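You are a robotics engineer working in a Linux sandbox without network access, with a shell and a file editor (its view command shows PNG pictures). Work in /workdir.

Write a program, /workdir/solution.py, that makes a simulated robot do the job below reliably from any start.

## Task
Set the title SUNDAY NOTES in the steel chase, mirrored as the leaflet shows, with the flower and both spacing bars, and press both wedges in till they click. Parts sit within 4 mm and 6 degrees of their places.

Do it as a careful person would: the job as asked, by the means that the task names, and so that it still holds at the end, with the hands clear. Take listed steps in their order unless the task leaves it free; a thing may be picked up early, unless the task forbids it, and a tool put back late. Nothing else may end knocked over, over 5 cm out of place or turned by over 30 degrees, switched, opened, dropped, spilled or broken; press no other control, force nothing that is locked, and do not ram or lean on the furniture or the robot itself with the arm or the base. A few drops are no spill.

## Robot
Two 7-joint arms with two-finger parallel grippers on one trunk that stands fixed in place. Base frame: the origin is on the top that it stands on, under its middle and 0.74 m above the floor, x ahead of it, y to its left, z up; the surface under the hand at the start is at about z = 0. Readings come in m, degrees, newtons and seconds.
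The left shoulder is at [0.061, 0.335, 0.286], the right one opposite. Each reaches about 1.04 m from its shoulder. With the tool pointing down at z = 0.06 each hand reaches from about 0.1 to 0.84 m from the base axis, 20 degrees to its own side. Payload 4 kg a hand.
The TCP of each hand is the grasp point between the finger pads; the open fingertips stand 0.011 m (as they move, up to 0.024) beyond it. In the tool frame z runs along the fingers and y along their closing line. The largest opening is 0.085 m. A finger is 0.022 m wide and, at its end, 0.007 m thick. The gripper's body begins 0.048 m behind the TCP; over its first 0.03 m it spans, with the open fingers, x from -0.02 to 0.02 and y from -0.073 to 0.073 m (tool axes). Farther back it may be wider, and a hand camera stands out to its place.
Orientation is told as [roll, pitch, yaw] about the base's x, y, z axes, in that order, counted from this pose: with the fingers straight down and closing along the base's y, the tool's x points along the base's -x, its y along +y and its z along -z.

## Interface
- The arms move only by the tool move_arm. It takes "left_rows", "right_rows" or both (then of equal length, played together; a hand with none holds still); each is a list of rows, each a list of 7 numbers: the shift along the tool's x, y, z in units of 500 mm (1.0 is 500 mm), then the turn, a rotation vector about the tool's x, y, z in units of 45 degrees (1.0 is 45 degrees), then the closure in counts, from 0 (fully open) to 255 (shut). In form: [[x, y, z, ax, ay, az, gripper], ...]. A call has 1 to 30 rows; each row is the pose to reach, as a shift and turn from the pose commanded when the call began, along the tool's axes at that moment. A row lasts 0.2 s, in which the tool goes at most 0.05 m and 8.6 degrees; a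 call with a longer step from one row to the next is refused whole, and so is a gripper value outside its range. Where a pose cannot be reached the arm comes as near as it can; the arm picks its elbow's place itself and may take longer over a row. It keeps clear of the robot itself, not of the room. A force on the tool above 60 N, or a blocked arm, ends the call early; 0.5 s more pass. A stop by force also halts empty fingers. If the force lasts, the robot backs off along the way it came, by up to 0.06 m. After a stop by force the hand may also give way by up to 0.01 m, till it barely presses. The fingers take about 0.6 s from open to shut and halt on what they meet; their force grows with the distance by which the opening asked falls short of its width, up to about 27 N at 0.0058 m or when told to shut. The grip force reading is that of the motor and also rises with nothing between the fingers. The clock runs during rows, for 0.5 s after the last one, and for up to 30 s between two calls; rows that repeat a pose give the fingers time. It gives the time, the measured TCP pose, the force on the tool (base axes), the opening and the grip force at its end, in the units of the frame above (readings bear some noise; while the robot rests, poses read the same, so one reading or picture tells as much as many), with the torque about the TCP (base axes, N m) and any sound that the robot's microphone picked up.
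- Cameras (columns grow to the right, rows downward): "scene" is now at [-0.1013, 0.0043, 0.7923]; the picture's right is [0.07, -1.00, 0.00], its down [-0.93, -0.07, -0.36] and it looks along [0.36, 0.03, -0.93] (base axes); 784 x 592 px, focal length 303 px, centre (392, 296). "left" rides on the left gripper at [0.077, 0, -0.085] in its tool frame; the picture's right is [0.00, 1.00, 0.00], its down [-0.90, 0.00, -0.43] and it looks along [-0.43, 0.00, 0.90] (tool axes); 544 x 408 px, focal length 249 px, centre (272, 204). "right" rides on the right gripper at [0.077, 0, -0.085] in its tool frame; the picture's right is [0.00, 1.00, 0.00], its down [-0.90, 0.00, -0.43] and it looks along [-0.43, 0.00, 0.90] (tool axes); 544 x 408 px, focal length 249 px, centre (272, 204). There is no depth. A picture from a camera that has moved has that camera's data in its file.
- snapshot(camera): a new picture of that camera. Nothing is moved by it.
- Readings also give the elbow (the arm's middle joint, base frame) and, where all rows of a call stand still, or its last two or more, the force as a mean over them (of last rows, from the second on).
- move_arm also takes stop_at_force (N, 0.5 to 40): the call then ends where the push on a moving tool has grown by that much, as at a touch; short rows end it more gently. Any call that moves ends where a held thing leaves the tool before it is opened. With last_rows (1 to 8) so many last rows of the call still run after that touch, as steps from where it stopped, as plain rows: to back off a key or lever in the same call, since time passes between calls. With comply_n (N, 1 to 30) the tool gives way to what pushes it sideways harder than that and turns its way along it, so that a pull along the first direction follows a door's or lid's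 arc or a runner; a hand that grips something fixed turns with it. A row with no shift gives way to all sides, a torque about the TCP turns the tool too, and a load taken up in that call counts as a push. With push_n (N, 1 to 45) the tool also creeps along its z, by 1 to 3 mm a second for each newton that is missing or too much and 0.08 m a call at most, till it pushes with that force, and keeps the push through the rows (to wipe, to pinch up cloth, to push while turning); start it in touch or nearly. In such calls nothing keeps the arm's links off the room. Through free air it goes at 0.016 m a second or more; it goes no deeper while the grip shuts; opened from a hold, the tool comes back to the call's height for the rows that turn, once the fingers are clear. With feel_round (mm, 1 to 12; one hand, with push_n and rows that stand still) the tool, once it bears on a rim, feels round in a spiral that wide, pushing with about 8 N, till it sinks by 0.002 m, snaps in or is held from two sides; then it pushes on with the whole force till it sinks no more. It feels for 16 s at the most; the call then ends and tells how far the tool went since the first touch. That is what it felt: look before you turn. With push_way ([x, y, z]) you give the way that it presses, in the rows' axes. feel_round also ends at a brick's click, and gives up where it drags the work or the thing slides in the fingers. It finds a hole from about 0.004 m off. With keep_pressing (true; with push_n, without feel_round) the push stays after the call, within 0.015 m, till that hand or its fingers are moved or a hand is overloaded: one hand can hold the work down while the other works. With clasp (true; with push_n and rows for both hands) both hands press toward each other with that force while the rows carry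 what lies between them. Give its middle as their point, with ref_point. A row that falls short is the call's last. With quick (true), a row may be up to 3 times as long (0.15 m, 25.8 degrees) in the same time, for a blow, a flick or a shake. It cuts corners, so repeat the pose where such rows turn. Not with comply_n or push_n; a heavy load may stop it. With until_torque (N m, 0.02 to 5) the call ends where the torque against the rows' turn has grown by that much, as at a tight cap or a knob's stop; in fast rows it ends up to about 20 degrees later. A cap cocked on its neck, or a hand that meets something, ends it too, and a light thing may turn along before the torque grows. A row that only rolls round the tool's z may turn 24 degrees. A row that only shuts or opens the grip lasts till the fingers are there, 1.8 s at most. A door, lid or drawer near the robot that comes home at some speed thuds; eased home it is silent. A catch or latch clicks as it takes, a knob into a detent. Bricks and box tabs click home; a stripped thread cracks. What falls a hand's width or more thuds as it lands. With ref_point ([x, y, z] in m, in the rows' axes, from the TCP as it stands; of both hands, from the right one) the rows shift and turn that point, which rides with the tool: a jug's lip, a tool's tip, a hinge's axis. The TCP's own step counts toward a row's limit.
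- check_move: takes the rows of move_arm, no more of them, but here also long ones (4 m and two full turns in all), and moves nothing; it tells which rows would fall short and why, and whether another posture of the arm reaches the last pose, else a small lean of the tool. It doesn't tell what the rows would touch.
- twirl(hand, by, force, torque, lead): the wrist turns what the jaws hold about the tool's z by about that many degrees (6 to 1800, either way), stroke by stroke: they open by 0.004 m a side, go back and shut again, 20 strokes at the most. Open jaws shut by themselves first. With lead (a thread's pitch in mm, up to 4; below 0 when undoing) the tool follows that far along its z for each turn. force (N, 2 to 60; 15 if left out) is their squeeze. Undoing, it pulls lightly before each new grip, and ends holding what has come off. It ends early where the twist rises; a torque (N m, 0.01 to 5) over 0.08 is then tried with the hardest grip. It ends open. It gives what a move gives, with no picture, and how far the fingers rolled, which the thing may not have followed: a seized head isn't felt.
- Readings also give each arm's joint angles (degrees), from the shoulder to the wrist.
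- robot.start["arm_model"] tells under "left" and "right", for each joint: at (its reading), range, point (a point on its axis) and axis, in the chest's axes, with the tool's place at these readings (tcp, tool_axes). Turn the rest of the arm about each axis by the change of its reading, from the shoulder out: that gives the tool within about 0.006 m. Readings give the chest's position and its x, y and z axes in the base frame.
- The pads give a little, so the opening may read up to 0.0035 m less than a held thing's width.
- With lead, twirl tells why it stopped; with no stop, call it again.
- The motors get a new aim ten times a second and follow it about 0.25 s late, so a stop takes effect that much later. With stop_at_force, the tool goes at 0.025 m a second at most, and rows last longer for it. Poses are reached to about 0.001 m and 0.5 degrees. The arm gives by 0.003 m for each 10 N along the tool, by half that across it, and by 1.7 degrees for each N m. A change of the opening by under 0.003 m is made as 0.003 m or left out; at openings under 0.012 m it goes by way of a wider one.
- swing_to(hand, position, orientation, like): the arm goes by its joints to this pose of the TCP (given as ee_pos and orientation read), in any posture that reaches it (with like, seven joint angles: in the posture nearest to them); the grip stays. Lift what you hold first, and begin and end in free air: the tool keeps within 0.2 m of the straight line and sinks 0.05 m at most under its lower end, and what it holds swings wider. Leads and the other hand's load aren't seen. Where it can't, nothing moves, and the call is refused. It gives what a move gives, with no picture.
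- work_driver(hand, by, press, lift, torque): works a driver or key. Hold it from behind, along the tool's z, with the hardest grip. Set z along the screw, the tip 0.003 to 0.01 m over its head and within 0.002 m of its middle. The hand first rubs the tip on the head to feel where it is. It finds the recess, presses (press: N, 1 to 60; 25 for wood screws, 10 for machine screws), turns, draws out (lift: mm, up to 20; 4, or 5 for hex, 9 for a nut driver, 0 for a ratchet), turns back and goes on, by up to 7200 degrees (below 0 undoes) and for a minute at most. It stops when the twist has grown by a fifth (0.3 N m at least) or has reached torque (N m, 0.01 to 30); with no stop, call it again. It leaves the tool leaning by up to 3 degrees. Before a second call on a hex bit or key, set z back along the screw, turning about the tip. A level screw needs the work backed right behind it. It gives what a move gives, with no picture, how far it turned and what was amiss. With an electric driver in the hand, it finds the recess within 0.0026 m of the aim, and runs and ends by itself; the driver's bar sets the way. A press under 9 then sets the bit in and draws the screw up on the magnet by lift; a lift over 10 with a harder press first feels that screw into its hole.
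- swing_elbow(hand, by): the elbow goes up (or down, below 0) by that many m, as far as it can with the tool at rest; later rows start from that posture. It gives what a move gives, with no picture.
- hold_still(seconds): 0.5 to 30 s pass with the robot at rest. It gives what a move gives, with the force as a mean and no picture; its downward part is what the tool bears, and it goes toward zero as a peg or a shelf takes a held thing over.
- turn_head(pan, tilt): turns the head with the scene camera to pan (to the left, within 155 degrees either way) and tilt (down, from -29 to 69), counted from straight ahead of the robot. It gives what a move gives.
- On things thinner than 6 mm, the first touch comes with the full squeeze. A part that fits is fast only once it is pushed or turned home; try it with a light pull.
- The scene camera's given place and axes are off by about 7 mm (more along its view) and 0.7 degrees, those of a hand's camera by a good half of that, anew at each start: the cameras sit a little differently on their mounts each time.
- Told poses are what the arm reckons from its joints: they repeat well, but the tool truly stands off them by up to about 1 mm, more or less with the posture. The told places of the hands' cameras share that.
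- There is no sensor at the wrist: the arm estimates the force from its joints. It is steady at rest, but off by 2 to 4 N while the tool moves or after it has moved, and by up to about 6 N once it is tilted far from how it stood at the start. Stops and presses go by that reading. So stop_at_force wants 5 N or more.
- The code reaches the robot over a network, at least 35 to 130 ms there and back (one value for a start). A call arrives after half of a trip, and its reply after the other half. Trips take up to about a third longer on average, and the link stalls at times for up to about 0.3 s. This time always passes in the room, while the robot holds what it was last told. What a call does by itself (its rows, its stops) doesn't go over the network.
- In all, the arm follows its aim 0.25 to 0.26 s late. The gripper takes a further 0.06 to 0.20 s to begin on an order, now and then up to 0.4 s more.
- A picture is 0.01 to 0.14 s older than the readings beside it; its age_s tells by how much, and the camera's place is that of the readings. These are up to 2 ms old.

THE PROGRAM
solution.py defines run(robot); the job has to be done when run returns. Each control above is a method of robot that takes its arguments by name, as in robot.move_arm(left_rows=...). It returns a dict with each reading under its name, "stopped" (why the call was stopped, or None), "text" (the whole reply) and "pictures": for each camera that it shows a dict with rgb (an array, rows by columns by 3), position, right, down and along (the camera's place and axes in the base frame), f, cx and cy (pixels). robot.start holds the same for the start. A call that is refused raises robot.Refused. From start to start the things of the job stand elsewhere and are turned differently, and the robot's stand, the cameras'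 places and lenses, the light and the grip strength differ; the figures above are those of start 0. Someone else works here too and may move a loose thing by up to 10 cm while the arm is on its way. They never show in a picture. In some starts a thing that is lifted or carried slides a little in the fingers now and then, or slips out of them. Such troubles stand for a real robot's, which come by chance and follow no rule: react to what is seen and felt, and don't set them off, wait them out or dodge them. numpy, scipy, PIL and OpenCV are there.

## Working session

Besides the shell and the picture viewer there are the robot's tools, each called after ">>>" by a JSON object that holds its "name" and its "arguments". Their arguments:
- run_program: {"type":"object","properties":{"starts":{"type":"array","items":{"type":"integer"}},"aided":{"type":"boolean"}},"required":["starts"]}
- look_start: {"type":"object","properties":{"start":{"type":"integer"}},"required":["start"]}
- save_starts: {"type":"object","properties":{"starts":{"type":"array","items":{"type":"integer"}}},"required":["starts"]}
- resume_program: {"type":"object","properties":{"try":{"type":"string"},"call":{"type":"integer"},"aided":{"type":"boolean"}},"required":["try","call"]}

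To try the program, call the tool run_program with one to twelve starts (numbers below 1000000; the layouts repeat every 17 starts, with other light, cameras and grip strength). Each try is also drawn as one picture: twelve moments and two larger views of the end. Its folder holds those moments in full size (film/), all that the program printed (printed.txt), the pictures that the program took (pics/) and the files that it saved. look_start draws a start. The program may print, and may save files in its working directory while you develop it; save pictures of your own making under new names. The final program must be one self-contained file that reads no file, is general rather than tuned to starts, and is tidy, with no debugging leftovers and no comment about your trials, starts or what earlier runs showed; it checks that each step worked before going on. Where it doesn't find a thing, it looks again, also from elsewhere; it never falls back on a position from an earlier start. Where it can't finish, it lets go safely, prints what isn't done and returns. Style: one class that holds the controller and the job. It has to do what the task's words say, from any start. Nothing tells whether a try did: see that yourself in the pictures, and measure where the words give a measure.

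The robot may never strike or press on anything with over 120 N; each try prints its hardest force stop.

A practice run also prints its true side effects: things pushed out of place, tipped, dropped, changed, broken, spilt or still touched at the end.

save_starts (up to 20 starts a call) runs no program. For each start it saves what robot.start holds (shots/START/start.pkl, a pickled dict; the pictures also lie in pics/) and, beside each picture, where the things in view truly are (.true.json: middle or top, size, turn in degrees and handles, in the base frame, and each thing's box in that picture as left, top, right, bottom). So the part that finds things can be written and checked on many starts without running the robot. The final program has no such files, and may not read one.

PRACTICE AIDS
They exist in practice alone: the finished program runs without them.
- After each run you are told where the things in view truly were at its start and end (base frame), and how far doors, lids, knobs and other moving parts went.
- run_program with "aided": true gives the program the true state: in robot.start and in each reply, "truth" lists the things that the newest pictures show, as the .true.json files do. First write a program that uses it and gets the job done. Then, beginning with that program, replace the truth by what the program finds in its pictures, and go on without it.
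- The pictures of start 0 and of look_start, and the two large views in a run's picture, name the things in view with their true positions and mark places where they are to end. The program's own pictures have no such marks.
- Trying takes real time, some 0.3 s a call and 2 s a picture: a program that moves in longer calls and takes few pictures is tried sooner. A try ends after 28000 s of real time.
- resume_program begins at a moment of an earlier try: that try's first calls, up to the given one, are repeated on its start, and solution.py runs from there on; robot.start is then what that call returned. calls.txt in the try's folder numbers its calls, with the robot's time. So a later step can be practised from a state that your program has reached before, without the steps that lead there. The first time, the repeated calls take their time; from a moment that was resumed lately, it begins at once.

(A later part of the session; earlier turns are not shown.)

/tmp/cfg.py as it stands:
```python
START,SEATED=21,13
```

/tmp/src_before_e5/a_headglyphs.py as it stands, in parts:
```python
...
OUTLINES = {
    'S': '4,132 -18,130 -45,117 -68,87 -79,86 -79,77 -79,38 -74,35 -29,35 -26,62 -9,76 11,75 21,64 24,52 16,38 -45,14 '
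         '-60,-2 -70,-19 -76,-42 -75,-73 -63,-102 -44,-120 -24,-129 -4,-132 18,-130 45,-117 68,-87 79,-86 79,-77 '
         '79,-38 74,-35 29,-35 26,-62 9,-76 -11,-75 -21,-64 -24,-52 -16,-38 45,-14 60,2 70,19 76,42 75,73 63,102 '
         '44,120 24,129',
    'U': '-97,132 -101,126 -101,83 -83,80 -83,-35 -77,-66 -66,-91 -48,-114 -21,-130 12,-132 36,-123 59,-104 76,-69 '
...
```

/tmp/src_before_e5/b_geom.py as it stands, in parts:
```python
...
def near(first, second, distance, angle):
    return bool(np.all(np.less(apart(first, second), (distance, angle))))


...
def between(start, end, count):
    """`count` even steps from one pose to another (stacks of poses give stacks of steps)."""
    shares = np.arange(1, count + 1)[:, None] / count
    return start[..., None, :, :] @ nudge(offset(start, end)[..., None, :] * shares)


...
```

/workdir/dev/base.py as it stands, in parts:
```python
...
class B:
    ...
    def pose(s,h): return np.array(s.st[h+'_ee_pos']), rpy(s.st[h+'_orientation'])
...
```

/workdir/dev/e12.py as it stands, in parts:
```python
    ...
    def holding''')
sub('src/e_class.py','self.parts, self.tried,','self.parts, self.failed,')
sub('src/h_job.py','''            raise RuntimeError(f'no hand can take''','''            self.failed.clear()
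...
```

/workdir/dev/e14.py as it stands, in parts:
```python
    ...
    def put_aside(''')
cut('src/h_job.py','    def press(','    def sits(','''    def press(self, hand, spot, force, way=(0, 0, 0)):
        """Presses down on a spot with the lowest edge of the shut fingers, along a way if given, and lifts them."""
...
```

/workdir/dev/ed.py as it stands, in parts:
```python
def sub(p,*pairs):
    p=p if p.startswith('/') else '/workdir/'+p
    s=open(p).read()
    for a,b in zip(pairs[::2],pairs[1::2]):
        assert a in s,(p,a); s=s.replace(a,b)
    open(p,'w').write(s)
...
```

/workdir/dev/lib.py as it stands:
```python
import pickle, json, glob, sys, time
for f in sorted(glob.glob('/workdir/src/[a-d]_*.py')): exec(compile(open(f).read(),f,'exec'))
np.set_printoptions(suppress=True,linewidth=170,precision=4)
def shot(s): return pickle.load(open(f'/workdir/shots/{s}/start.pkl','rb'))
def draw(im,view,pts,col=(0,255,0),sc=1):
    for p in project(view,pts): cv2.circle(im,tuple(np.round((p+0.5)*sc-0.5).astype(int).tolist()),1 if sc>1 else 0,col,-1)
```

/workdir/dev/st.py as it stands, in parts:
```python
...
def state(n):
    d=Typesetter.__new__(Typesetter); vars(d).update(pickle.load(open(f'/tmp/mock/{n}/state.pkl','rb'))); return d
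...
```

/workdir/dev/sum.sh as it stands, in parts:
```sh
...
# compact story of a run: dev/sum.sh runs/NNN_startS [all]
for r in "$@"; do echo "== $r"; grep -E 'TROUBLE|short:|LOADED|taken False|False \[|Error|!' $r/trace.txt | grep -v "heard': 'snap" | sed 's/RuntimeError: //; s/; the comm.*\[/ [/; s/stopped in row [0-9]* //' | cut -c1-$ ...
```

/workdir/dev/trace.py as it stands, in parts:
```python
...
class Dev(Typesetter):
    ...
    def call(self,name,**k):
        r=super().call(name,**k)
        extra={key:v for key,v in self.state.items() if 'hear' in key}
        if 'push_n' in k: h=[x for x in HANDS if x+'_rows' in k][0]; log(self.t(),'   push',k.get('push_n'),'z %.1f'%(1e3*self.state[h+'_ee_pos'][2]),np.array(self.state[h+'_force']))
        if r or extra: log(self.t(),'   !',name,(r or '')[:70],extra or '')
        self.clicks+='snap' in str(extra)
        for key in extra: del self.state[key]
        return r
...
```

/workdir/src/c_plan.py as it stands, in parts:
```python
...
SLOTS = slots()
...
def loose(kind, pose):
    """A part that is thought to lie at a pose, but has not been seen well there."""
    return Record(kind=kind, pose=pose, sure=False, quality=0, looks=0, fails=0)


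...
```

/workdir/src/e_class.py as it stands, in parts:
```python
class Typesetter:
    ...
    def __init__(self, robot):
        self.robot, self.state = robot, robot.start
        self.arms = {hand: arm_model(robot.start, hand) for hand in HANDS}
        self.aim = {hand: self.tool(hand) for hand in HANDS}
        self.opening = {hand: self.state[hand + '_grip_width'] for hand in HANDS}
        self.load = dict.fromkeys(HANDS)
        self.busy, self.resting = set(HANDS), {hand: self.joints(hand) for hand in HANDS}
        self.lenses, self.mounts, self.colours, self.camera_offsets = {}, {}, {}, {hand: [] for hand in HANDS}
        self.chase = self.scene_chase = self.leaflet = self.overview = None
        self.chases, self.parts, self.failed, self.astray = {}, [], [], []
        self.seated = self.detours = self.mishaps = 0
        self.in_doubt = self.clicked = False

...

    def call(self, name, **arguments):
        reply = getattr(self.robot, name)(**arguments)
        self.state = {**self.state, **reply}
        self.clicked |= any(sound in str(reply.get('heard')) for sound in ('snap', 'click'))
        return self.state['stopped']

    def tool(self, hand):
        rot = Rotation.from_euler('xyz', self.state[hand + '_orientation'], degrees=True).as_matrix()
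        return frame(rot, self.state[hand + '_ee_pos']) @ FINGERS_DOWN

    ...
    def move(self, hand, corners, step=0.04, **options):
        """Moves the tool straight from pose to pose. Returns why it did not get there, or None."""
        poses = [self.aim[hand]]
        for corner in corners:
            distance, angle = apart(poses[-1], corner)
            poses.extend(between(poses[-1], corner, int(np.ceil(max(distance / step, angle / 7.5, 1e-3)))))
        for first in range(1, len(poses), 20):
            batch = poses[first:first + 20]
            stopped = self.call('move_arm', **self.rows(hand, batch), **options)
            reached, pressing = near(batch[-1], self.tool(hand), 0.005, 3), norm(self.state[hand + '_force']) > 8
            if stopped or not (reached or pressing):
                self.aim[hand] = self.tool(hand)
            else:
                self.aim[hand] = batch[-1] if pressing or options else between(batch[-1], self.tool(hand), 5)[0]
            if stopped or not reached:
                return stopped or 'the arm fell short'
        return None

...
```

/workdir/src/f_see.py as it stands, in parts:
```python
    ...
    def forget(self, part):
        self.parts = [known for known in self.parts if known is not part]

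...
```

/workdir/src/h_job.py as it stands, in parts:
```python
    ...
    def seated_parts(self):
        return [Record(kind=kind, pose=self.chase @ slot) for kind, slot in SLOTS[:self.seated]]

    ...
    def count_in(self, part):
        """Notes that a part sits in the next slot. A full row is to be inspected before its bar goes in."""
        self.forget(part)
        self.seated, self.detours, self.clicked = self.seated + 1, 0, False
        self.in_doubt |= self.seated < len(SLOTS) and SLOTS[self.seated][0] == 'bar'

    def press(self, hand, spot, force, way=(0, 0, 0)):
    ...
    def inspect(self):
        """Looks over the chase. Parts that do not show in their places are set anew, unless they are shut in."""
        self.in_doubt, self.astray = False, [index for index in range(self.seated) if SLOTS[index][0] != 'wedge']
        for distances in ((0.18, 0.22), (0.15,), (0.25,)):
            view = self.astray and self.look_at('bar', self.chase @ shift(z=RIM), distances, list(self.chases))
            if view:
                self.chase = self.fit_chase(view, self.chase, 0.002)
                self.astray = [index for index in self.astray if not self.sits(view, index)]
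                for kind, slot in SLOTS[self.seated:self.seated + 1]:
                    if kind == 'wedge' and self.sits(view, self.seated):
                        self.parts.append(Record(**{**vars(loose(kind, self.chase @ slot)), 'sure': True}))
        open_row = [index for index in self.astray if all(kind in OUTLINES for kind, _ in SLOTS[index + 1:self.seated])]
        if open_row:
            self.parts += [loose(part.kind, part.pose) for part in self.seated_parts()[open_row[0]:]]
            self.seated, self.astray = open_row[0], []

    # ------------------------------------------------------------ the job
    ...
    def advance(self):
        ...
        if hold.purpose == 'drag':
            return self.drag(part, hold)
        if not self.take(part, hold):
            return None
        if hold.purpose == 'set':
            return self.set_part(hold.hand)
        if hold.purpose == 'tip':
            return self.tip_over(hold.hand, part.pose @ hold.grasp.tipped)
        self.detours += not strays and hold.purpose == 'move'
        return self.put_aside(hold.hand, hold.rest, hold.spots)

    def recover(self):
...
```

View /workdir/dev/m1.png

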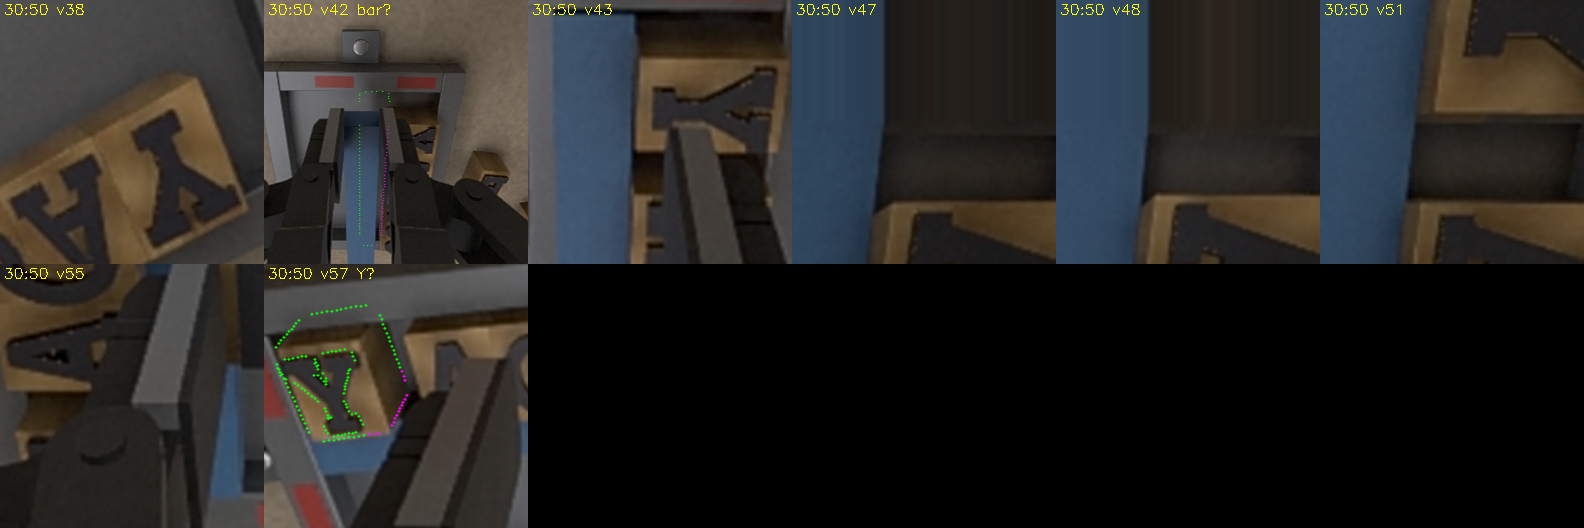

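```bash
cd /workdir && cat dev/replay.py; sed -n 1,5p runs/030_start50/calls.txt; grep -n -E '^ *(19[0-9]|20[0-9]|21[0-5]) ' runs/030_start50/calls.txt | cut -c1-200
```

```text
exec(open('/workdir/dev/lib.py').read())
def loadview(run,n):
    run,_,st=str(run).partition(':'); f=glob.glob(f'/workdir/runs/{int(run):03d}_start{st or "*"}/v{n:03d}.pkl')[0]; e=pickle.load(open(f,'rb'))
    v=make_view(e['pic']); v.pose=e['pose']; v.tool=e['tool']; v.cover=e['cover']; v.logs=v.logs-e['colour']; v.e=e; return v
def overlay(v,items=(),chase=None,sc=1):
    im=cv2.resize(v.e['pic']['rgb'][...,::-1].copy(),None,fx=sc,fy=sc,interpolation=cv2.INTER_CUBIC)
    for kind,pose in items:
        for n,p,w in part_edges(kind)(v,pose):
            q=mapped(pose,p); s=visible(v,q); draw(im,v,q[s],(0,255,0),sc); draw(im,v,q[~s],(255,0,255),sc)
    if chase is not None:
        for n,p,w in chase_edges(v,chase): draw(im,v,mapped(chase,p),(0,255,255),sc)
    return im
def crop(v,items,at,half=45,sc=4):
    c=project(v,np.array([at]))[0]; im=overlay(v,items,None,sc); return cv2.getRectSubPix(im,(2*half*sc,2*half*sc),tuple((c*sc).tolist()))
def tile(ims,cols,out='/workdir/dev/m1.png'):
    H=max(i.shape[0] for i in ims); W=max(i.shape[1] for i in ims); ims=[cv2.copyMakeBorder(i,0,H-i.shape[0],0,W-i.shape[1],0) for i in ims]
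    ims+=[ims[0]*0]*(-len(ims)%cols); cv2.imwrite(out,np.vstack([np.hstack(ims[i:i+cols]) for i in range(0,len(ims),cols)]))
if __name__=='__main__' and sys.argv[0].endswith('replay.py'):
    run=sys.argv[1]; ims=[]
    for n in sys.argv[2:]:
        v=loadview(run,int(n)); items=[(p.kind,p.pose) for p in v.e['parts']]
        l=v.e['load'].get(v.e['camera'])
        if l: items.append((l.kind,v.tool@l.pose))
        im=overlay(v,items,v.e['chase']); cv2.putText(im,'v'+n,(3,14),0,0.5,(0,255,255)); ims.append(im)
    tile(ims,min(3,len(ims)))
1 4.2 s swing_to
2 6.3 s swing_to
3 8.3 s swing_to
4 8.4 s snapshot
5 10.4 s check_move
190:190 254.5 s move_arm
191:191 254.6 s snapshot
192:192 256.0 s move_arm
193:193 256.1 s snapshot
194:194 257.0 s move_arm
195:195 258.8 s move_arm
196:196 260.2 s move_arm
197:197 261.2 s move_arm
198:198 261.3 s check_move
199:199 265.9 s move_arm
200:200 266.8 s move_arm
201:201 266.9 s snapshot
202:202 268.3 s move_arm
203:203 269.7 s move_arm
204:204 270.9 s move_arm
205:205 272.5 s move_arm
206:206 273.6 s move_arm
207:207 274.4 s move_arm
208:208 275.2 s move_arm
209:209 277.6 s move_arm
210:210 279.0 s move_arm
211:211 280.6 s move_arm
212:212 281.9 s move_arm
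213:213 282.7 s move_arm
214:214 282.8 s snapshot
215:215 283.3 s check_move
```

```bash
cd /workdir && grep -h -B1 -A3 'short:' runs/02[4-9]_*/trace.txt runs/030_*/trace.txt | cut -c1-260 | head -90; grep -c 'short:' runs/0[23]*/trace.txt | grep -v ':0'
```

```text
 121   v20: wedge wedge? block? N A O E D Y U bar bar? T block? block block?
     short: [ -0.8   4.1 -10.4] [ 83.3  47.3  -1.3  79.   11.3  55.3 -12.5] [ 0.4 -0.5  0. ] [('right hand out of reach, approached as far as the arm can', 'row 1 (row 1: the arm would meet the other arm; short by 0.009 m and 1.0 degrees)')]
 124 TROUBLE RuntimeError: the arm fell short ['advance', 'take', 'take', 'take', 'go']
 125 examine block [-207.1  126.    17.9] 0
 130   v22: wedge wedge? block? N A O E D Y U? bar bar? T block
--
 682   v102: wedge wedge S * bar? block
     short: [-6.9 -1.2 -5.7] [ 41.9  82.    1.6   2.8  -9.5 101.  -51.7] [ 1.6 -1.6 -2.2] [('right hand out of reach, approached as far as the arm can', 'row 1 (row 1: joint 4 at its end (1 is at the shoulder); short by 0.004 m and 4.0 degrees)')]
 686 TROUBLE RuntimeError: the arm fell short ['advance', 'take', 'take', 'take', 'go']
 692   swing  right 5 s
 693   v104 chase [ 0.2 -0.1 -0.3] 0.14
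--
1108     at [-2.5  0.2  7.6] [0.2 5.7 0.1] force [-3.2 -1.8  0.8]
     short: [ 4.8 -0.7 -2.1] [ 24.4  56.7   4.   63.4  -1.4  53.8 -21.9] [9.9 0.6 1.3] [('right hand out of reach, approached as far as the arm can', 'row 1 (row 1: joint 4 at its end (1 is at the shoulder); short by 0.004 m and 4.0 degrees)'), ('the right upp
1110     felt [-0.1 -0.5  8.8] 0.10 force [-9.9 -0.6  1.3]
1112     at [-0.4 -0.3  4. ] [-0.   2.4  0.1] force [-2.5 -2.3  2.9]
1114   let go [-0.4 -0.3  4. ] [-0.   2.4  0.1] force [-2.5 -2.3  2.9]
--
 850 TROUBLE RuntimeError: the block is not in the left hand ['advance', 'take', 'take', 'take', 'check_grip']
     short: [ 1.6  4.9 -8.3] [ 43.1  53.9  10.5  69.8  21.3  58.7 -49.1] [ 2.6 -0.2 -2.4] []
 853 examine block [-21.3 -47.7  14.2] 0
 856   v138: wedge wedge * S bar? block? block
 864   PUZZLE v138-141 block -> block True [-22.1 -25.5  15.5] [1.0, 0.0, 0.0] tilt 90 ('true', 'E', array([-22.3, -25.2,  16.2]), 180) cpu 2
--
1116   taken True v177 [339.5 -24.6  16.7] tilt 0.0 width 30.0
     short: [ 4.4  0.  -6.5] [ 53.   56.2 -23.1  62.2  20.9  65.   14.5] [-1.8  1.1 10.1] []
1120 TROUBLE RuntimeError: the arm fell short ['advance', 'set_part', 'travel', 'sweep_to', 'go']
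1130   put aside [175.  35.  17.]
1134   v178 chase [ 0.2  0.3 -0.2] -0.17
--
1149   v181 chase [-0.1  0.6 -0.2] 0.13
     short: [ 0.4  1.2 -5. ] [ 55.2  58.1 -20.6  58.5  20.1  69.   15.1] [ 1.9 -0.9  8.2] []
1150     at [-0.9  1.3 29. ] [ 0.2  0.1 -0.2] force [0.9 1.9 8.2]
1152    ! move_arm stopped in row 5 (right hand): the force on the tool changed by as muc 
1152     at [-1.3  0.8 29. ] [ 0.1 -0.  -0.1] force [-0.1  2.3  3.1]
--
1054   v161: wedge wedge * S bar?
     short: [  4.4 -25.  -23.9] [ 77.4  64.3  -5.   34.9  -0.7  81.  -90.6] [-2.5  1.3  0.1] [('right hand out of reach, approached as far as the arm can', "row 1 (row 1: the arm would meet the robot's body; short by 0.007 m and 2.0 degrees)")]
1055 TROUBLE RuntimeError: the arm fell short ['advance', 'take', 'take', 'take', 'go']
1060 take S right [-275.6  -98.    12.5] SET lean 10 cost 1.6
1060   v162: wedge wedge * S bar?
     short: [  2.9 -23.3 -22.8] [ 77.1  63.6  -5.8  36.6   0.1  79.7 -90. ] [-1.4  0.1  0.4] [('right hand out of reach, approached as far as the arm can', "row 1 (row 1: the arm would meet the robot's body; short by 0.005 m and 1.0 degrees)")]
1061 TROUBLE RuntimeError: the arm fell short ['advance', 'take', 'take', 'take', 'go']
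1066 take S right [-275.6  -98.    12.5] SET lean 10 cost 4.6
1066   v163: wedge wedge * S bar?
     short: [  2.7 -20.8 -20.6] [ 77.3  63.3  -4.7  37.9  -0.9  78.9 -90.3] [-0.4  0.2 -0.7] [('right hand out of reach, approached as far as the arm can', "row 2 (row 2: the arm would meet the robot's body; short by 0.03 m and 5.0 degrees)")]
1068 TROUBLE RuntimeError: the arm fell short ['advance', 'take', 'take', 'take', 'go']
1073 take S right [-275.6  -98.    12.5] SET lean 10 cost 9.6
1073   v164: wedge wedge * S bar?
     short: [  3.6 -23.1 -23.2] [ 77.2  63.6  -5.4  36.6  -0.1  79.8 -90.7] [-1.7  0.5 -0.3] [('right hand out of reach, approached as far as the arm can', "row 1 (row 1: the arm would meet the robot's body; short by 0.005 m and 1.0 degrees)")]
1074 TROUBLE RuntimeError: the arm fell short ['advance', 'take', 'take', 'take', 'go']
1079 take S right [-275.6  -98.    12.5] SET lean 10 cost 16.6
1079   v165: wedge wedge * S bar?
     short: [  3.  -23.2 -22.8] [ 77.3  63.3  -4.6  37.3  -1.1  79.2 -90.7] [-2.1  0.5  0.5] [('right hand out of reach, approached as far as the arm can', "row 1 (row 1: the arm would meet the robot's body; short by 0.004 m and 1.0 degrees)")]
1080 TROUBLE RuntimeError: the arm fell short ['advance', 'take', 'take', 'take', 'go']
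1085 take S right [-275.6  -98.    12.5] SET lean 10 cost 25.6
1085   v166: wedge wedge * S bar?
     short: [  3.2 -23.7 -23.3] [ 77.1  64.   -5.5  35.5  -0.5  80.7 -90.5] [-1.2  1.1 -2. ] [('right hand out of reach, approached as far as the arm can', "row 1 (row 1: the arm would meet the robot's body; short by 0.005 m and 1.0 degrees)")]
1086 TROUBLE RuntimeError: the arm fell short ['advance', 'take', 'take', 'take', 'go']
1091 take S right [-275.6  -98.    12.5] SET lean 10 cost 36.6
1091   v167: wedge wedge * S bar?
     short: [  1.9 -23.1 -22.9] [ 77.7  63.5  -4.3  36.8  -1.   79.6 -90.9] [-1.5 -1.  -0.3] [('right hand out of reach, approached as far as the arm can', "row 1 (row 1: the arm would meet the robot's body; short by 0.005 m and 1.0 degrees)")]
1092 TROUBLE RuntimeError: the arm fell short ['advance', 'take', 'take', 'take', 'go']
1097 take S right [-275.6  -98.    12.5] SET lean 10 cost 49.6
1097   v168: wedge wedge * S bar?
     short: [  2.6 -21.7 -21.5] [ 77.2  63.3  -5.2  37.5  -0.5  79.2 -90.3] [-1.1  0.  -0.7] [('right hand out of reach, approached as far as the arm can', "row 2 (row 2: the arm would meet the robot's body; short by 0.031 m and 6.0 degrees)")]
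1099 TROUBLE RuntimeError: the arm fell short ['advance', 'take', 'take', 'take', 'go']
1104 take S right [-275.6  -98.    12.5] SET lean 10 cost 64.6
1104   v169: wedge wedge * S bar?
     short: [  4.5 -24.2 -24.3] [ 77.6  63.9  -4.2  35.7  -1.3  80.6 -90.7] [-1.4  0.7  0.6] [('right hand out of reach, approached as far as the arm can', "row 1 (row 1: the arm would meet the robot's body; short by 0.006 m and 1.0 degrees)")]
1105 TROUBLE RuntimeError: the arm fell short ['advance', 'take', 'take', 'take', 'go']
1110 take S right [-275.6  -98.    12.5] SET lean 10 cost 81.6
1110   v170: wedge wedge * S bar?
     short: [  4.2 -23.3 -22.8] [ 77.5  63.8  -4.8  36.1  -0.5  80.2 -90.1] [-1.4  1.   0.4] [('right hand out of reach, approached as far as the arm can', "row 1 (row 1: the arm would meet the robot's body; short by 0.005 m and 1.0 degrees)")]
1111 TROUBLE RuntimeError: the arm fell short ['advance', 'take', 'take', 'take', 'go']
1116 take S right [-275.6  -98.    12.5] SET lean 10 cost 100.6
1116   v171: wedge wedge * S bar?
     short: [ -0.2 -20.7 -20. ] [ 77.4  62.9  -3.9  38.6  -1.8  78.3 -91. ] [-1.6  1.  -0.1] [('right hand out of reach, approached as far as the arm can', "row 2 (row 2: the arm would meet the robot's body; short by 0.028 m and 5.0 degrees)")]
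1118 TROUBLE RuntimeError: the arm fell short ['advance', 'take', 'take', 'take', 'go']
1123 take S right [-275.6  -98.    12.5] SET lean 10 cost 121.6
1123   v172: wedge wedge * S bar?
     short: [  2.8 -22.1 -23. ] [ 77.3  63.3  -4.9  37.4  -0.6  79.3 -90.8] [-0.6  0.5  1.6] [('right hand out of reach, approached as far as the arm can', "row 1 (row 1: the arm would meet the robot's body; short by 0.003 m and 1.0 degrees)")]
1124 TROUBLE RuntimeError: the arm fell short ['advance', 'take', 'take', 'take', 'go']
1129 take S right [-275.6  -98.    12.5] SET lean 10 cost 144.6
1129   v173: wedge wedge * S bar?
     short: [  3.9 -24.5 -23.4] [ 77.8  63.9  -3.9  35.9  -1.3  80.3 -90.2] [ 0.3 -0.5 -0.6] [('right hand out of reach, approached as far as the arm can', "row 1 (row 1: the arm would meet the robot's body; short by 0.006 m and 1.0 degrees)")]
1130 TROUBLE RuntimeError: the arm fell short ['advance', 'take', 'take', 'take', 'go']
1135 take S right [-275.6  -98.    12.5] SET lean 10 cost 169.6
1135   v174: wedge wedge * S bar?
     short: [  4.1 -24.  -22.9] [ 77.6  64.3  -4.5  35.   -0.8  81.1 -90.8] [ 0.3 -1.6  0.2] [('right hand out of reach, approached as far as the arm can', "row 1 (row 1: the arm would meet the robot's body; short by 0.005 m and 1.0 degrees)")]
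runs/020_start0/trace.txt:3
runs/020_start1/trace.txt:6
runs/020_start6/trace.txt:24
runs/020_start7/trace.txt:32
runs/020_start8/trace.txt:5
runs/021_start0/trace.txt:1
runs/021_start3/trace.txt:1
runs/022_start14/trace.txt:2
runs/023_start20/trace.txt:1
runs/023_start27/trace.txt:2
runs/023_start31/trace.txt:3
runs/024_start20/trace.txt:1
runs/024_start22/trace.txt:2
runs/024_start31/trace.txt:1
runs/024_start33/trace.txt:2
runs/025_start25/trace.txt:16
runs/025_start26/trace.txt:1
runs/026_start34/trace.txt:1
runs/026_start42/trace.txt:2
runs/028_start21/trace.txt:1
runs/030_start47/trace.txt:2
runs/030_start48/trace.txt:1
runs/030_start50/trace.txt:2
runs/030_start51/trace.txt:2
```

```bash
cd /workdir && grep -h 'felt' runs/02[3-9]_*/trace.txt runs/030_*/trace.txt | awk '{print}' | sed 's/[][]/ /g' | awk '$3>-3 {print $3,$4,$5,$6,$8,$9,$10}' | sort -k5 -n | head -20; grep -h '!' runs/0[23]*/trace.txt | grep -v snap | sed 's/^ *[0-9]* *! //; s/row [0-9]*//; s/left\|right//' | sort | uniq -c
```

```text
0.9 -0.5 8.4 0.40 -10.4 0.6 -0.5
-0.1 -0.5 8.8 0.10 -9.9 -0.6 1.3
0.3 -0.3 8.6 0.10 -9.3 -0.6 2.1
0.2 -0.6 8.9 -0.10 -9.2 0. 0.8
0.9 0.2 8.2 0.09 -8.8 -1.5 -0.4
1.4 0.2 9. -0.18 -8.8 2.3 -2.5
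0.3 0.1 8.6 -0.20 -8.2 -2.1 0.4
1.7 -0.1 7.1 0.20 -8.1 0.5 1.2
1. 0.6 8.7 -0.40 -8. -0.9 -1.8
1.9 0.2 7.8 0.02 -8. -2.8 1.
0.9 -0.2 8.4 0.20 -7.8 -1.8 -0.4
1.2 -0.1 8. -0.19 -7.8 -0.3 -2.
0.8 0.2 8.7 0.10 -7.6 1.1 1.1
1.3 0.3 8.1 0.10 -7.6 -1. 1.3
1.4 0. 8. -0.30 -7.4 -1.5 -1.3
1.9 -0. 8.1 0.10 -7.3 1.2 -0.3
0.8 -0. 8.2 0.20 -7.1 0.4 0.8
1.8 -0.7 7.4 0.27 -7.1 1.3 2.4
0.4 -0.3 8.1 0.10 -7. 0.7 -0.2
1.3 -0.8 6.3 0.20 -6.9 1.3 -0.3
      3 move_arm stopped in  ( hand): the force on the tool changed by as mu 
     47 move_arm stopped in  ( hand): the force on the tool changed by as muc 
     66 move_arm stopped in  ( hand): the force on the tool changed by as much 
      1 move_arm stopped in  ( hand): the force on the tool passed its limit  
     11 move_arm stopped in  ( hand): the held thing left the tool; the comm 
     26 move_arm stopped in  ( hand): the held thing left the tool; the comma 
      2 move_arm stopped in  ( hand): the held thing left the tool; the comma {'heard': 'thud'}
     12 move_arm stopped in  ( hand): the held thing left the tool; the comman 
```

```bash
cd /workdir && for r in 026_start34 026_start42 030_start47 030_start48 030_start51 025_start26 024_start22; do echo "== $r"; grep -h -B2 -A4 'short:' runs/$r/trace.txt | cut -c1-330; done; grep -n "between(batch\[-1\]" -r dev/e*.py | head
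```

```text
== 026_start34
 591 take wedge right [-243.7  212.9    9. ] MOVE lean 15 cost 0.9
 591   v91: wedge block?
     short: [-3.  -0.7  7.7] [53.1 84.3  1.8  2.1 -3.4 86.6 12.2] [0.5 0.9 0.6] [('right hand out of reach, approached as far as the arm can', 'row 2 (row 2: joint 4 at its end (1 is at the shoulder); short by 0.008 m and 0.0 degrees)')]
 599 TROUBLE RuntimeError: the arm fell short ['advance', 'take', 'take', 'go']
 608   swing LOADED right 6 s
 614   put aside [-140.  105.    9.]
 614 examine wedge [-140.  105.    9.] 0
== 026_start42
 470 take S right [-276.6  -95.9   11.4] SET lean 10 cost 1.0
 470   v69: wedge wedge * S bar?
     short: [ -0.9 -20.2 -14.9] [ 90.4  60.5  33.7  50.4 -35.5  74.2 -73. ] [ 0.1 -1.1  0.4] [('right hand out of reach, approached as far as the arm can', "row 2 (row 2: the arm would meet the robot's body; short by 0.024 m and 4.0 degrees)")]
 472 TROUBLE RuntimeError: the arm fell short ['advance', 'take', 'take', 'go']
 477 take S right [-276.6  -95.9   11.4] SET lean 10 cost 1.7
 477   v70: wedge wedge * S bar?
     short: [  0.1 -19.8 -14.1] [ 90.3  60.4  33.3  50.5 -35.1  74.1 -72.7] [-0.3 -0.3  1.2] [('right hand out of reach, approached as far as the arm can', "row 2 (row 2: the arm would meet the robot's body; short by 0.024 m and 4.0 degrees)")]
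 479 TROUBLE RuntimeError: the arm fell short ['advance', 'take', 'take', 'go']
 485 take S right [-276.6  -95.9   11.4] MOVE lean 30 cost 2.0
 485   v71: wedge wedge * S bar?
 492   taken True v72 [163.3 325.2  14.8] tilt 15.8 width 32.3
== 030_start47
 275     at [-4.   0.1  7.6] [-0.1  6.1 -0. ] force [-0.7 -1.2 -0.4]
 276     at [-2.6 -0.2  7.3] [-0.   5.5  0.1] force [-0.8  0.4  0.5]
     short: [ 5.1 -0.1 -1.5] [60.4 51.1 -6.1 76.9  2.7 46.4 24.4] [1.3 6.4 1.5] []
 278     felt [0.6 0.  8.5] 0.10 force [-6.4  1.3  1.5]
 280     at [ 0.7 -0.8  3.8] [0.1 2.3 0.3] force [-7.6 -0.6  1.8]
     short: [-4.7  0.6  2.2] [62.  52.7 -4.8 70.9  3.6 55.3 23.2] [-0.5 -1.2 -0.3] []
 282   let go [ 0.7 -0.8  3.8] [0.1 2.3 0.3] force [-7.6 -0.6  1.8]
 283   v45 sits bar True
 289   swing  right 5 s
 289   v46: wedge wedge * T O S bar? bar?
== 030_start48
 318     at [-4.4 -0.8  8.2] [0.1 5.9 0.5] force [-3.6  2.3 -1.3]
 319     at [-2.5 -0.9  7.7] [0.  5.7 0.3] force [-3.7  1.4  0.2]
     short: [-4.8  1.  -1.5] [  9.5  68.1 -48.9  56.4  52.8  68.2 126.8] [10.4 -0.5 -0.5] []
 321     felt [ 0.9 -0.5  8.4] 0.40 force [-10.4   0.6  -0.5]
 323     at [ 0.6 -1.3  3.3] [0.2 2.7 0.3] force [-4.9 -0.5  3.7]
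 325   let go [ 0.6 -1.3  3.3] [0.2 2.7 0.3] force [-4.9 -0.5  3.7]
 326   v49 sits bar True
== 030_start51
 218     at [-3.7  0.3  8. ] [ 0.  6. -0.] force [ 0.9 -0.9  0.1]
 219     at [-2.6  0.3  7.4] [-0.1  5.5 -0. ] force [ 0.3 -1.   0.4]
     short: [ 5.1 -0.1 -1.6] [ 50.8  42.8 -11.7  97.2   7.9  35.1  24.9] [-0.2  6.3  0.1] []
 222     felt [ 0.7 -0.1  8.7] -0.00 force [-6.3 -0.2  0.1]
 223     at [ 0.5 -0.4  4. ] [0.3 2.3 0.2] force [-7.3  0.3  1.9]
     short: [-5.5 -0.1  1.3] [ 53.3  43.1 -10.1  93.5   8.9  42.2  23.3] [ 0.3 -0.8 -0.1] []
 226   let go [ 0.5 -0.4  4. ] [0.3 2.3 0.2] force [-7.3  0.3  1.9]
 227   v36 sits bar True
 227 examine block [ 210.7 -191.6   13. ] 0
 233   swing  right 5 s
== 025_start26
  96   v14 load moved [-1.2  0.  -0.4] [ 0.1  1.1 -0. ]
  96   v14 chase [ 0.2  0.8 -0.6] -0.43
     short: [-0.9  5.6  1.2] [52.9 46.4 -7.1 90.6  6.  43.  27.8] [-9.5  2.7  2.5] []
 101 TROUBLE RuntimeError: the arm fell short ['advance', 'set_part', 'guide']
 110   put aside [140.   70.   11.5]
 110 inspect v14 0 -> 0 [] worst mm 0.0 yaw 0.0 share 0.00 match 0.00
 113 take S left [140.   70.   11.5] SET lean 0 cost 0.1
== 024_start22
 682 take block right [  55.6 -123.2    8.2] MOVE lean 0 cost 0.2
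 682   v102: wedge wedge S * bar? block
     short: [-6.9 -1.2 -5.7] [ 41.9  82.    1.6   2.8  -9.5 101.  -51.7] [ 1.6 -1.6 -2.2] [('right hand out of reach, approached as far as the arm can', 'row 1 (row 1: joint 4 at its end (1 is at the shoulder); short by 0.004 m and 4.0 degrees)')]
 686 TROUBLE RuntimeError: the arm fell short ['advance', 'take', 'take', 'take', 'go']
 692   swing  right 5 s
 693   v104 chase [ 0.2 -0.1 -0.3] 0.14
 693 inspect v104 10 -> 10 [] worst mm 1.5 yaw 0.7 share 0.84 match 0.76
--
1107     at [-4.5  0.3  8.3] [0.2 5.9 0.1] force [-2.7 -2.1  1.7]
1108     at [-2.5  0.2  7.6] [0.2 5.7 0.1] force [-3.2 -1.8  0.8]
     short: [ 4.8 -0.7 -2.1] [ 24.4  56.7   4.   63.4  -1.4  53.8 -21.9] [9.9 0.6 1.3] [('right hand out of reach, approached as far as the arm can', 'row 1 (row 1: joint 4 at its end (1 is at the shoulder); short by 0.004 m and 4.0 degrees)'), ('the right upper arm leant on something, up to 12 N', ''), ('the right upper arm lea
1110     felt [-0.1 -0.5  8.8] 0.10 force [-9.9 -0.6  1.3]
1112     at [-0.4 -0.3  4. ] [-0.   2.4  0.1] force [-2.5 -2.3  2.9]
1114   let go [-0.4 -0.3  4. ] [-0.   2.4  0.1] force [-2.5 -2.3  2.9]
1116   v161 sits bar True
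```

```bash
cd /workdir && grep -h 'felt' runs/026_*/trace.txt runs/030_*/trace.txt | sed 's/[][]/ /g' | awk '$3>-3 {print $3,$4,$5,$6,$8,$9,$10}' | sort -k5 -n | column -c 200; echo; grep -h 'felt' runs/026_*/trace.txt runs/030_*/trace.txt | sed 's/[][]/ /g' | awk '$3<=-3 {print $3,$4,$5,$6,$8,$9,$10}' | sort -k6 -n | column -c 200
```

```text
bash: column: command not found
bash: column: command not found
```

```bash
cd /workdir && grep -H 'inspect' runs/026_*/trace.txt runs/030_*/trace.txt | sed 's#runs/##; s#/trace.txt:##' | awk '{ if ($0 !~ /\[\]/ || $(NF)<0.62 || $(NF-2)<0.6 || $(NF-6)>2.8) print }'; echo; grep -h 'inspect' runs/026_*/trace.txt runs/030_*/trace.txt | wc -l; cat dev/resume.py; cat dev/ed.py; grep -n -E ' (28[23]|40[23]|58[56])\.' runs/030_start50/calls.txt
```

```text
026_start28 511 inspect v74 13 -> 13 [] worst mm 3.0 yaw 0.9 share 0.83 match 0.73
026_start28 568 inspect v80 13 -> 13 [] worst mm 4.2 yaw 0.6 share 0.84 match 0.82
026_start32 527 inspect v79 13 -> 13 [] worst mm 3.0 yaw 1.5 share 0.85 match 0.73
026_start32 742 inspect v107 16 -> 16 [] worst mm 3.6 yaw 1.9 share 0.79 match 0.74
026_start34 689 inspect v102 16 -> 16 [] worst mm 3.3 yaw 1.6 share 0.81 match 0.77
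026_start35 736 inspect v105 16 -> 16 [] worst mm 3.7 yaw 0.4 share 0.86 match 0.73
026_start37 567 inspect v81 13 -> 13 [] worst mm 3.4 yaw 0.9 share 0.86 match 0.74
026_start39 596 inspect v85 13 -> 13 [] worst mm 2.9 yaw 0.7 share 0.88 match 0.74
026_start39 644 inspect v90 13 -> 13 [] worst mm 2.9 yaw 0.6 share 0.83 match 0.74
026_start39 766 inspect v104 13 -> 12 [] worst mm 4.6 yaw 0.7 share 0.91 match 0.73
026_start39 893 inspect v123 13 -> 12 [] worst mm 3.8 yaw 1.3 share 0.90 match 0.72
026_start40 903 inspect v130 11 -> 11 [] worst mm 2.2 yaw 0.8 share 0.00 match 0.00
026_start40 966 inspect v140 13 -> 13 [] worst mm 4.1 yaw 1.5 share 0.77 match 0.72
026_start401240 inspect v178 16 -> 16 [] worst mm 3.4 yaw 0.7 share 0.84 match 0.72
026_start41 530 inspect v82 13 -> 13 [] worst mm 3.9 yaw 0.8 share 0.85 match 0.72
026_start41 758 inspect v106 16 -> 16 [] worst mm 3.2 yaw 1.1 share 0.85 match 0.70
030_start45  90 inspect v15 0 -> 0 [] worst mm 0.0 yaw 0.0 share 0.00 match 0.00
030_start47 511 inspect v76 13 -> 13 [5] worst mm 4.2 yaw 0.6 share 0.76 match 0.84
030_start47 550 inspect v82 13 -> 13 [5] worst mm 4.8 yaw 1.0 share 0.86 match 0.83
030_start47 686 inspect v96 14 -> 14 [] worst mm 3.9 yaw 1.1 share 0.67 match 0.73
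030_start48 630 inspect v96 13 -> 13 [] worst mm 3.7 yaw 1.2 share 0.83 match 0.70
030_start48 864 inspect v125 16 -> 16 [] worst mm 3.5 yaw 1.4 share 0.77 match 0.71
030_start50 548 inspect v80 13 -> 13 [5] worst mm 3.3 yaw 0.8 share 0.14 match 0.22
030_start50 802 inspect v112 16 -> 16 [5] worst mm 3.2 yaw 1.3 share 0.15 match -0.41
030_start51 737 inspect v98 16 -> 16 [] worst mm 2.9 yaw 2.0 share 0.71 match 0.69
030_start58 880 inspect v122 16 -> 16 [] worst mm 3.2 yaw 0.9 share 0.84 match 0.75
030_start60 684 inspect v103 16 -> 16 [] worst mm 3.3 yaw 0.6 share 0.84 match 0.77

102
# tail for resume_program: needs START, SEATED
class Resumed(Dev):
    def __init__(self,robot):
        shot=pickle.load(open('/workdir/shots/%d/start.pkl'%START,'rb')); now=dict(robot.start)
        class P:
            start=shot
            def __getattr__(s,k): return getattr(robot,k)
        super().__init__(P()); self.scan(shot['pictures']['scene'])
        for h in HANDS: self.view(h,shot['pictures'][h])
        self.state={**self.state,**now}; self.aim={h:self.tool(h) for h in HANDS}; self.opening={h:self.state[h+'_grip_width'] for h in HANDS}; self.resting={h:self.joints(h) for h in HANDS}
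        self.seated=SEATED; self.late=True
    late=False
    def scan(self,picture=None):
        if not self.late: return super().scan(picture)
        self.overview=self.view('scene'); return True
    def sight_chase(self,hand):
        view=self.look_at('chase',self.chase@shift(z=RIM/2),(0.22,0.26,0.3),[hand])
        if view:
            g=self.chase@frame(at=grid(*[np.arange(-0.018,0.02,0.006)]*2,[0]))
            p=max((fit_edges([view],chase_edges,x,np.array([0.01,0.01,0.002,0.003,0.003,0.1]),(6,4,2)) for x in g),key=lambda f:f[1])[0]
            self.chase=self.chases[hand]=self.fit_chase(view,p,0.004)
        return view
    def view(self,camera,picture=None):
        if self.late and picture is not None and camera!='scene': return None
        return super().view(camera,None if self.late else picture)
DEV=Resumed
def sub(p,*pairs):
    p=p if p.startswith('/') else '/workdir/'+p
    s=open(p).read()
    for a,b in zip(pairs[::2],pairs[1::2]):
        assert a in s,(p,a); s=s.replace(a,b)
    open(p,'w').write(s)
def cut(p,start,end,new):
    p='/workdir/'+p; s=open(p).read(); a=s.index(start); b=s.index(end,a) if end else len(s); open(p,'w').write(s[:a]+new+s[b:])
213:213 282.7 s move_arm
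214:214 282.8 s snapshot
215:215 283.3 s check_move
304:304 402.6 s move_arm
305:305 402.7 s snapshot
306:306 403.3 s check_move
434:434 585.2 s move_arm
435:435 586.0 s move_arm
436:436 586.1 s snapshot
437:437 586.7 s check_move
```

```bash
cd /workdir && grep -n -B8 -A14 'O does not sit' runs/030_start58/trace.txt | cut -c1-200; grep -n -B6 -A22 'bar has shifted' runs/030_start47/trace.txt | cut -c1-200
```

```text
105- 390   swing  right 4 s
106- 395 take O left [398.2 116.9  10.1] SET lean 0 cost 1.7
107- 395   v55: wedge wedge * E O S bar T
108- 402   taken True v56 [101.3 -72.1  12.5] tilt 0.0 width 32.1
109- 408   v57 load moved [-1.5  0.1 -1.3] [-0.   1.1  0. ]
110- 408   v57 chase [ 0.2 -0.3 -0. ] 0.03
111- 416   let go [-1.8 -0.2  0.7] [-0.   0.3  0.1] force [-4.3 -2.   0.4]
112- 417   v58 sits O False [-3.8 -0.9 -0.1] [-0.1 -0.2  3.8] 0.97 0.91
113: 417 TROUBLE RuntimeError: the O does not sit in its place ['advance', 'set_part']
114- 418 examine O [ 38.8 -15.5  16.2] 0
115- 422   v59: wedge wedge * E S bar T O
116- 430   PUZZLE v59-62 O -> O True [ 37.5 -16.1  16.3] [0.0, 0.0, 1.0] tilt 0 ('true', 'O', array([ 37.2, -16. ,  15.5]), 0) cpu 3
117- 436 take O left [ 37.5 -16.1  16.3] SET lean 0 cost 0.8
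118- 436   v63: wedge wedge * E S bar T O
119- 444   taken True v64 [463.3  61.   16.2] tilt 0.0 width 32.1
120- 446   v65 load moved [ 0.3  0.  -0.7] [-0.1  0.8 -0.1]
121- 446   v65 chase [ 0.3 -0.7 -0.2] 0.10
122- 454   let go [-0.7  0.3  1.1] [-0.2  0.  -0.1] force [-3.5 -0.7 -1.2]
123- 455   v66 sits O True [-0.2 -0.  -0.3] [-0.1 -0.4 -0. ] 0.98 0.92
124- 460   v67 chase [-0.4  0.4  0. ] 0.03
125- 460 inspect v67 9 -> 9 [] worst mm 2.7 yaw 2.3 share 0.85 match 0.76
126- 463 take T left [ 139.6 -104.5   13.9] SET lean 0 cost 1.0
127- 463   v68: wedge wedge * E S bar T
146- 507   v75 chase [0.  0.5 0.3] -0.03
147- 511   v76 chase [ 0.6 -0.3  0. ] 0.02
148- 511 inspect v76 13 -> 13 [5] worst mm 4.2 yaw 0.6 share 0.76 match 0.84
149- 515 take bar left [-264.5  129.5    7.9] SET lean 19 cost 2.2
150- 515   v77: wedge wedge bar bar? block?
151- 522   taken True v78 [433.2 414.2   8.3] tilt 1.7 width 17.9
152: 530 TROUBLE RuntimeError: the bar has shifted in the hand ['advance', 'set_part', 'measure_load', 'measure_load']
153- 540   put aside [ 35. 105.   7.]
154- 544   v80 chase [-0.6  0.8 -0.1] 0.15
155- 547   v81 chase [-0.  -0.1 -0.1] -0.04
156- 550   v82 chase [ 0.1  0.2 -0.3] -0.03
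157- 550 inspect v82 13 -> 13 [5] worst mm 4.8 yaw 1.0 share 0.86 match 0.83
158- 557   swing  left 8 s
159- 562 take bar right [ 35.7 104.    7.4] SET lean 0 cost 1.6
160- 562   v83: wedge wedge bar? bar
161- 569   taken True v84 [409.3 114.1   8.2] tilt 0.0 width 17.9
162- 572   v85 load moved [ 0.1 -0.6  0.1] [-0. -0.  0.]
163- 572   v85 chase [-0.1 -0.5 -0.2] -0.19
164- 574     at [-4.3 -8.6 26. ] [-0.1 -0.   0.2] force [0.9 0.1 1. ]
165- 575     at [-3.8 -8.3 15.3] [-0.1 -0.   0.2] force [ 2.1 -0.1  0.5]
166- 576     at [-3.6 -2.1 15.9] [-0.1 -0.   0.2] force [ 1.5 -1.3 -0.5]
167- 578     felt [-4.2  0.  15.5] 0.12 force [ 1.1 -5.2  0.5]
168- 579     at [-4.1 -0.1 15.3] [-0.1  0.1  0.2] force [ 1.3 -1.3 -0.7]
169- 580     at [-4.4 -0.7  7.8] [0.1 5.9 0.2] force [-0.1 -1.3  1.6]
170- 581     at [-2.2 -0.8  6.9] [0.1 5.7 0.2] force [ 0.1 -1.7  1.3]
171- 584    ! move_arm stopped in row 8 (right hand): the force on the tool changed by as muc 
172- 584     felt [0.5 0.  7.2] 0.10 force [-0.9 -1.5  1.5]
173- 585     at [ 0.7 -0.5  3.3] [0.2 2.4 0.2] force [-1.  -0.9  4.6]
174- 588   let go [ 0.7 -0.5  3.3] [0.2 2.4 0.2] force [-1.  -0.9  4.6]
```

```bash
cd /workdir && cat > dev/e16.py <<'EOF'
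exec(open('/workdir/dev/ed.py').read())
sub('src/e_class.py',
'''    def call(self, name, **arguments):
        reply = getattr(self.robot, name)(**arguments)
        self.state = {**self.state, **reply}
        self.clicked |= any(sound in str(reply.get('heard')) for sound in ('snap', 'click'))
        return self.state['stopped']
''','''    def call(self, name, **arguments):
        """Runs a control and keeps its readings. Returns why it ended early, or None."""
        reply = getattr(self.robot, name)(**arguments)
        self.state = {**self.state, **reply}
        self.clicked |= any(sound in str(reply.get('heard')) for sound in ('snap', 'click'))
        self.out_of_reach = any('out of reach' in key for key in reply)
        return reply['stopped']
''',
'''        """Moves the tool straight from pose to pose. Returns why it did not get there, or None."""
''','''        """Moves the tool straight from pose to pose. Returns why it did not get there, or None.

        Rows count from the commanded pose, which is kept as the aim: a tool that touches something stands off it.
        """
''',
'''            reached, pressing = near(batch[-1], self.tool(hand), 0.005, 3), norm(self.state[hand + '_force']) > 8
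            if stopped or not (reached or pressing):
                self.aim[hand] = self.tool(hand)
            else:
                self.aim[hand] = batch[-1] if pressing or options else between(batch[-1], self.tool(hand), 5)[0]
''','''            reached = near(batch[-1], self.tool(hand), 0.005, 3)
            touching = 'stop_at_force' in options or norm(self.state[hand + '_force']) > 8
            if stopped or self.out_of_reach or not (reached or touching):
                self.aim[hand] = self.tool(hand)
            else:
                self.aim[hand] = batch[-1] if touching else between(batch[-1], self.tool(hand), 5)[0]
''',
'''        self.chases, self.parts, self.failed, self.astray = {}, [], [], []
''','''        self.chases, self.parts, self.failed, self.astray, self.redone = {}, [], [], [], []
''',
'self.in_doubt = self.clicked = False','self.in_doubt = self.clicked = self.out_of_reach = False')
sub('src/h_job.py',
'''        """Notes that a part sits in the next slot. A full row is to be inspected before its bar goes in."""
        self.forget(part)
        self.seated, self.detours, self.clicked = self.seated + 1, 0, False
        self.in_doubt |= self.seated < len(SLOTS) and SLOTS[self.seated][0] == 'bar'
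''','''        """Notes that a part sits in the next slot. The work is to be inspected before and after each bar."""
        self.forget(part)
        self.in_doubt |= any(kind == 'bar' for kind, _ in SLOTS[self.seated:self.seated + 2])
        self.seated, self.detours, self.clicked = self.seated + 1, 0, False
''',
'''        """Looks over the chase. Parts that do not show in their places are set anew, unless they are shut in."""
''','''        """Looks over the chase. While no wedge is in, setting begins anew at a part that is not in its place."""
''',
'''        open_row = [index for index in self.astray if all(kind in OUTLINES for kind, _ in SLOTS[index + 1:self.seated])]
        if open_row:
            self.parts += [loose(part.kind, part.pose) for part in self.seated_parts()[open_row[0]:]]
            self.seated, self.astray = open_row[0], []
''','''        first = next((index for index in self.astray if self.redone.count(index) < 2), None)
        if first is not None and SLOTS[self.seated - 1][0] != 'wedge':
            self.parts += [loose(part.kind, part.pose) for part in reversed(self.seated_parts()[first:])]
            self.seated, self.astray, self.redone = first, [], [*self.redone, first]
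''',
'''        self.detours += not strays and hold.purpose == 'move'
''','''        self.detours += not strays and hold.purpose == 'move'
        self.in_doubt |= bool(strays and self.seated)
''')
EOF
python dev/e16.py && echo 'START,SEATED=50,11' > /tmp/cfg.py && python dev/build.py dev/trace.py /tmp/cfg.py dev/resume.py && python dev/replay.py 30:47 77 78 79; sed -n 174,215p runs/030_start47/trace.txt | cut -c1-180
```

```text
2129 lines
 588   let go [ 0.7 -0.5  3.3] [0.2 2.4 0.2] force [-1.  -0.9  4.6]
 589   v86 sits bar True
 589 examine wedge [-43.3 180.6   8.8] 0
 592   v87: wedge wedge bar?
 599   PUZZLE v87-90 wedge -> wedge True [-43.7 180.7   9.4] [-1.0, -0.0, -0.0] tilt 90 ('true', 'wedge', array([-43.4, 180.3,   8.8]), 90) cpu 6
 613   swing  right 5 s
 617 take wedge left [-43.7 180.7   9.4] ROLL lean 35 cost 2.9
 617   v91: wedge wedge bar?
 624   taken True v92 [484.2 191.4   8.6] tilt 0.0 width 30.1
 635   put aside [210.   0.  22.]
 651   swing  left 15 s
 657 take wedge right [210.   0.  22.] SET lean 0 cost 1.6
 657   v93: wedge bar? wedge
 663   taken True v94 [302.8 -60.1  22.3] tilt 0.0 width 30.1
 667   v95 load moved [ 0.4 -0.2 -0.7] [0.1 1.7 0.1]
 667   v95 chase [-0.   0.1 -0.2] -0.00
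 668     at [ 0.2  0.4 24. ] [-0.1  0.   0.2] force [ 1.5 -0.4  0.2]
 670    ! move_arm stopped in row 8 (right hand): the force on the tool changed by as muc 
 670     at [-4.2  1.3 18.3] [0.2 0.7 0.2] force [ 0.3 -0.4  0.3]
 670 TROUBLE RuntimeError: stopped in row 8 (right hand): the force on the tool changed by as much as w ['advance', 'set_part', 'guide']
 682   put aside [210.  35.  22.]
 686   v96 chase [-0.3 -0.2 -0.1] -0.19
 686 inspect v96 14 -> 14 [] worst mm 3.9 yaw 1.1 share 0.67 match 0.73
 692 take wedge right [210.2  35.9  22.1] SET lean 0 cost 0.5
 692   v97: wedge bar? wedge
 699   taken True v98 [340.2 -59.8  20.4] tilt 0.0 width 30.1
 706   v99 load moved [ 1.  -0.1  0.5] [0.  0.3 0. ]
 706   v99 chase [-0.1 -0.4 -0.2] 0.10
 708     at [ 0.  -0.2 23.4] [-0.1 -0.1 -0. ] force [ 1.2 -0.5  0.1]
 710     at [0.9 0.4 0.1] [-0.1 -0.3 -0.1] force [ 3.7 -0.8  1.3]
 712   let go [0.9 0.4 0.1] [-0.1 -0.3 -0.1] force [ 3.7 -0.8  1.3]
 718    push 20 z 62.0 [-1.7 -8.5 19.9]
 718    ! move_arm  {'heard': 'snap'}
 721 examine wedge [151.1 176.3   8.6] 0
 726   v100: wedge bar?
 733   PUZZLE v100-103 wedge -> wedge True [150.5 176.2   9.5] [-1.0, 0.0, -0.0] tilt 90 ('true', 'wedge', array([150.5, 176.1,   8.9]), 90) cpu 6
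 744 take wedge right [150.5 176.2   9.5] ROLL lean 35 cost 1.6
 744   v104: wedge bar?
 751   taken True v105 [480.8  -1.    9.1] tilt 0.0 width 30.1
 762   put aside [210.   0.  22.]
 766 take wedge right [210.   0.  22.] SET lean 0 cost 1.2
 766   v106: bar? wedge
```

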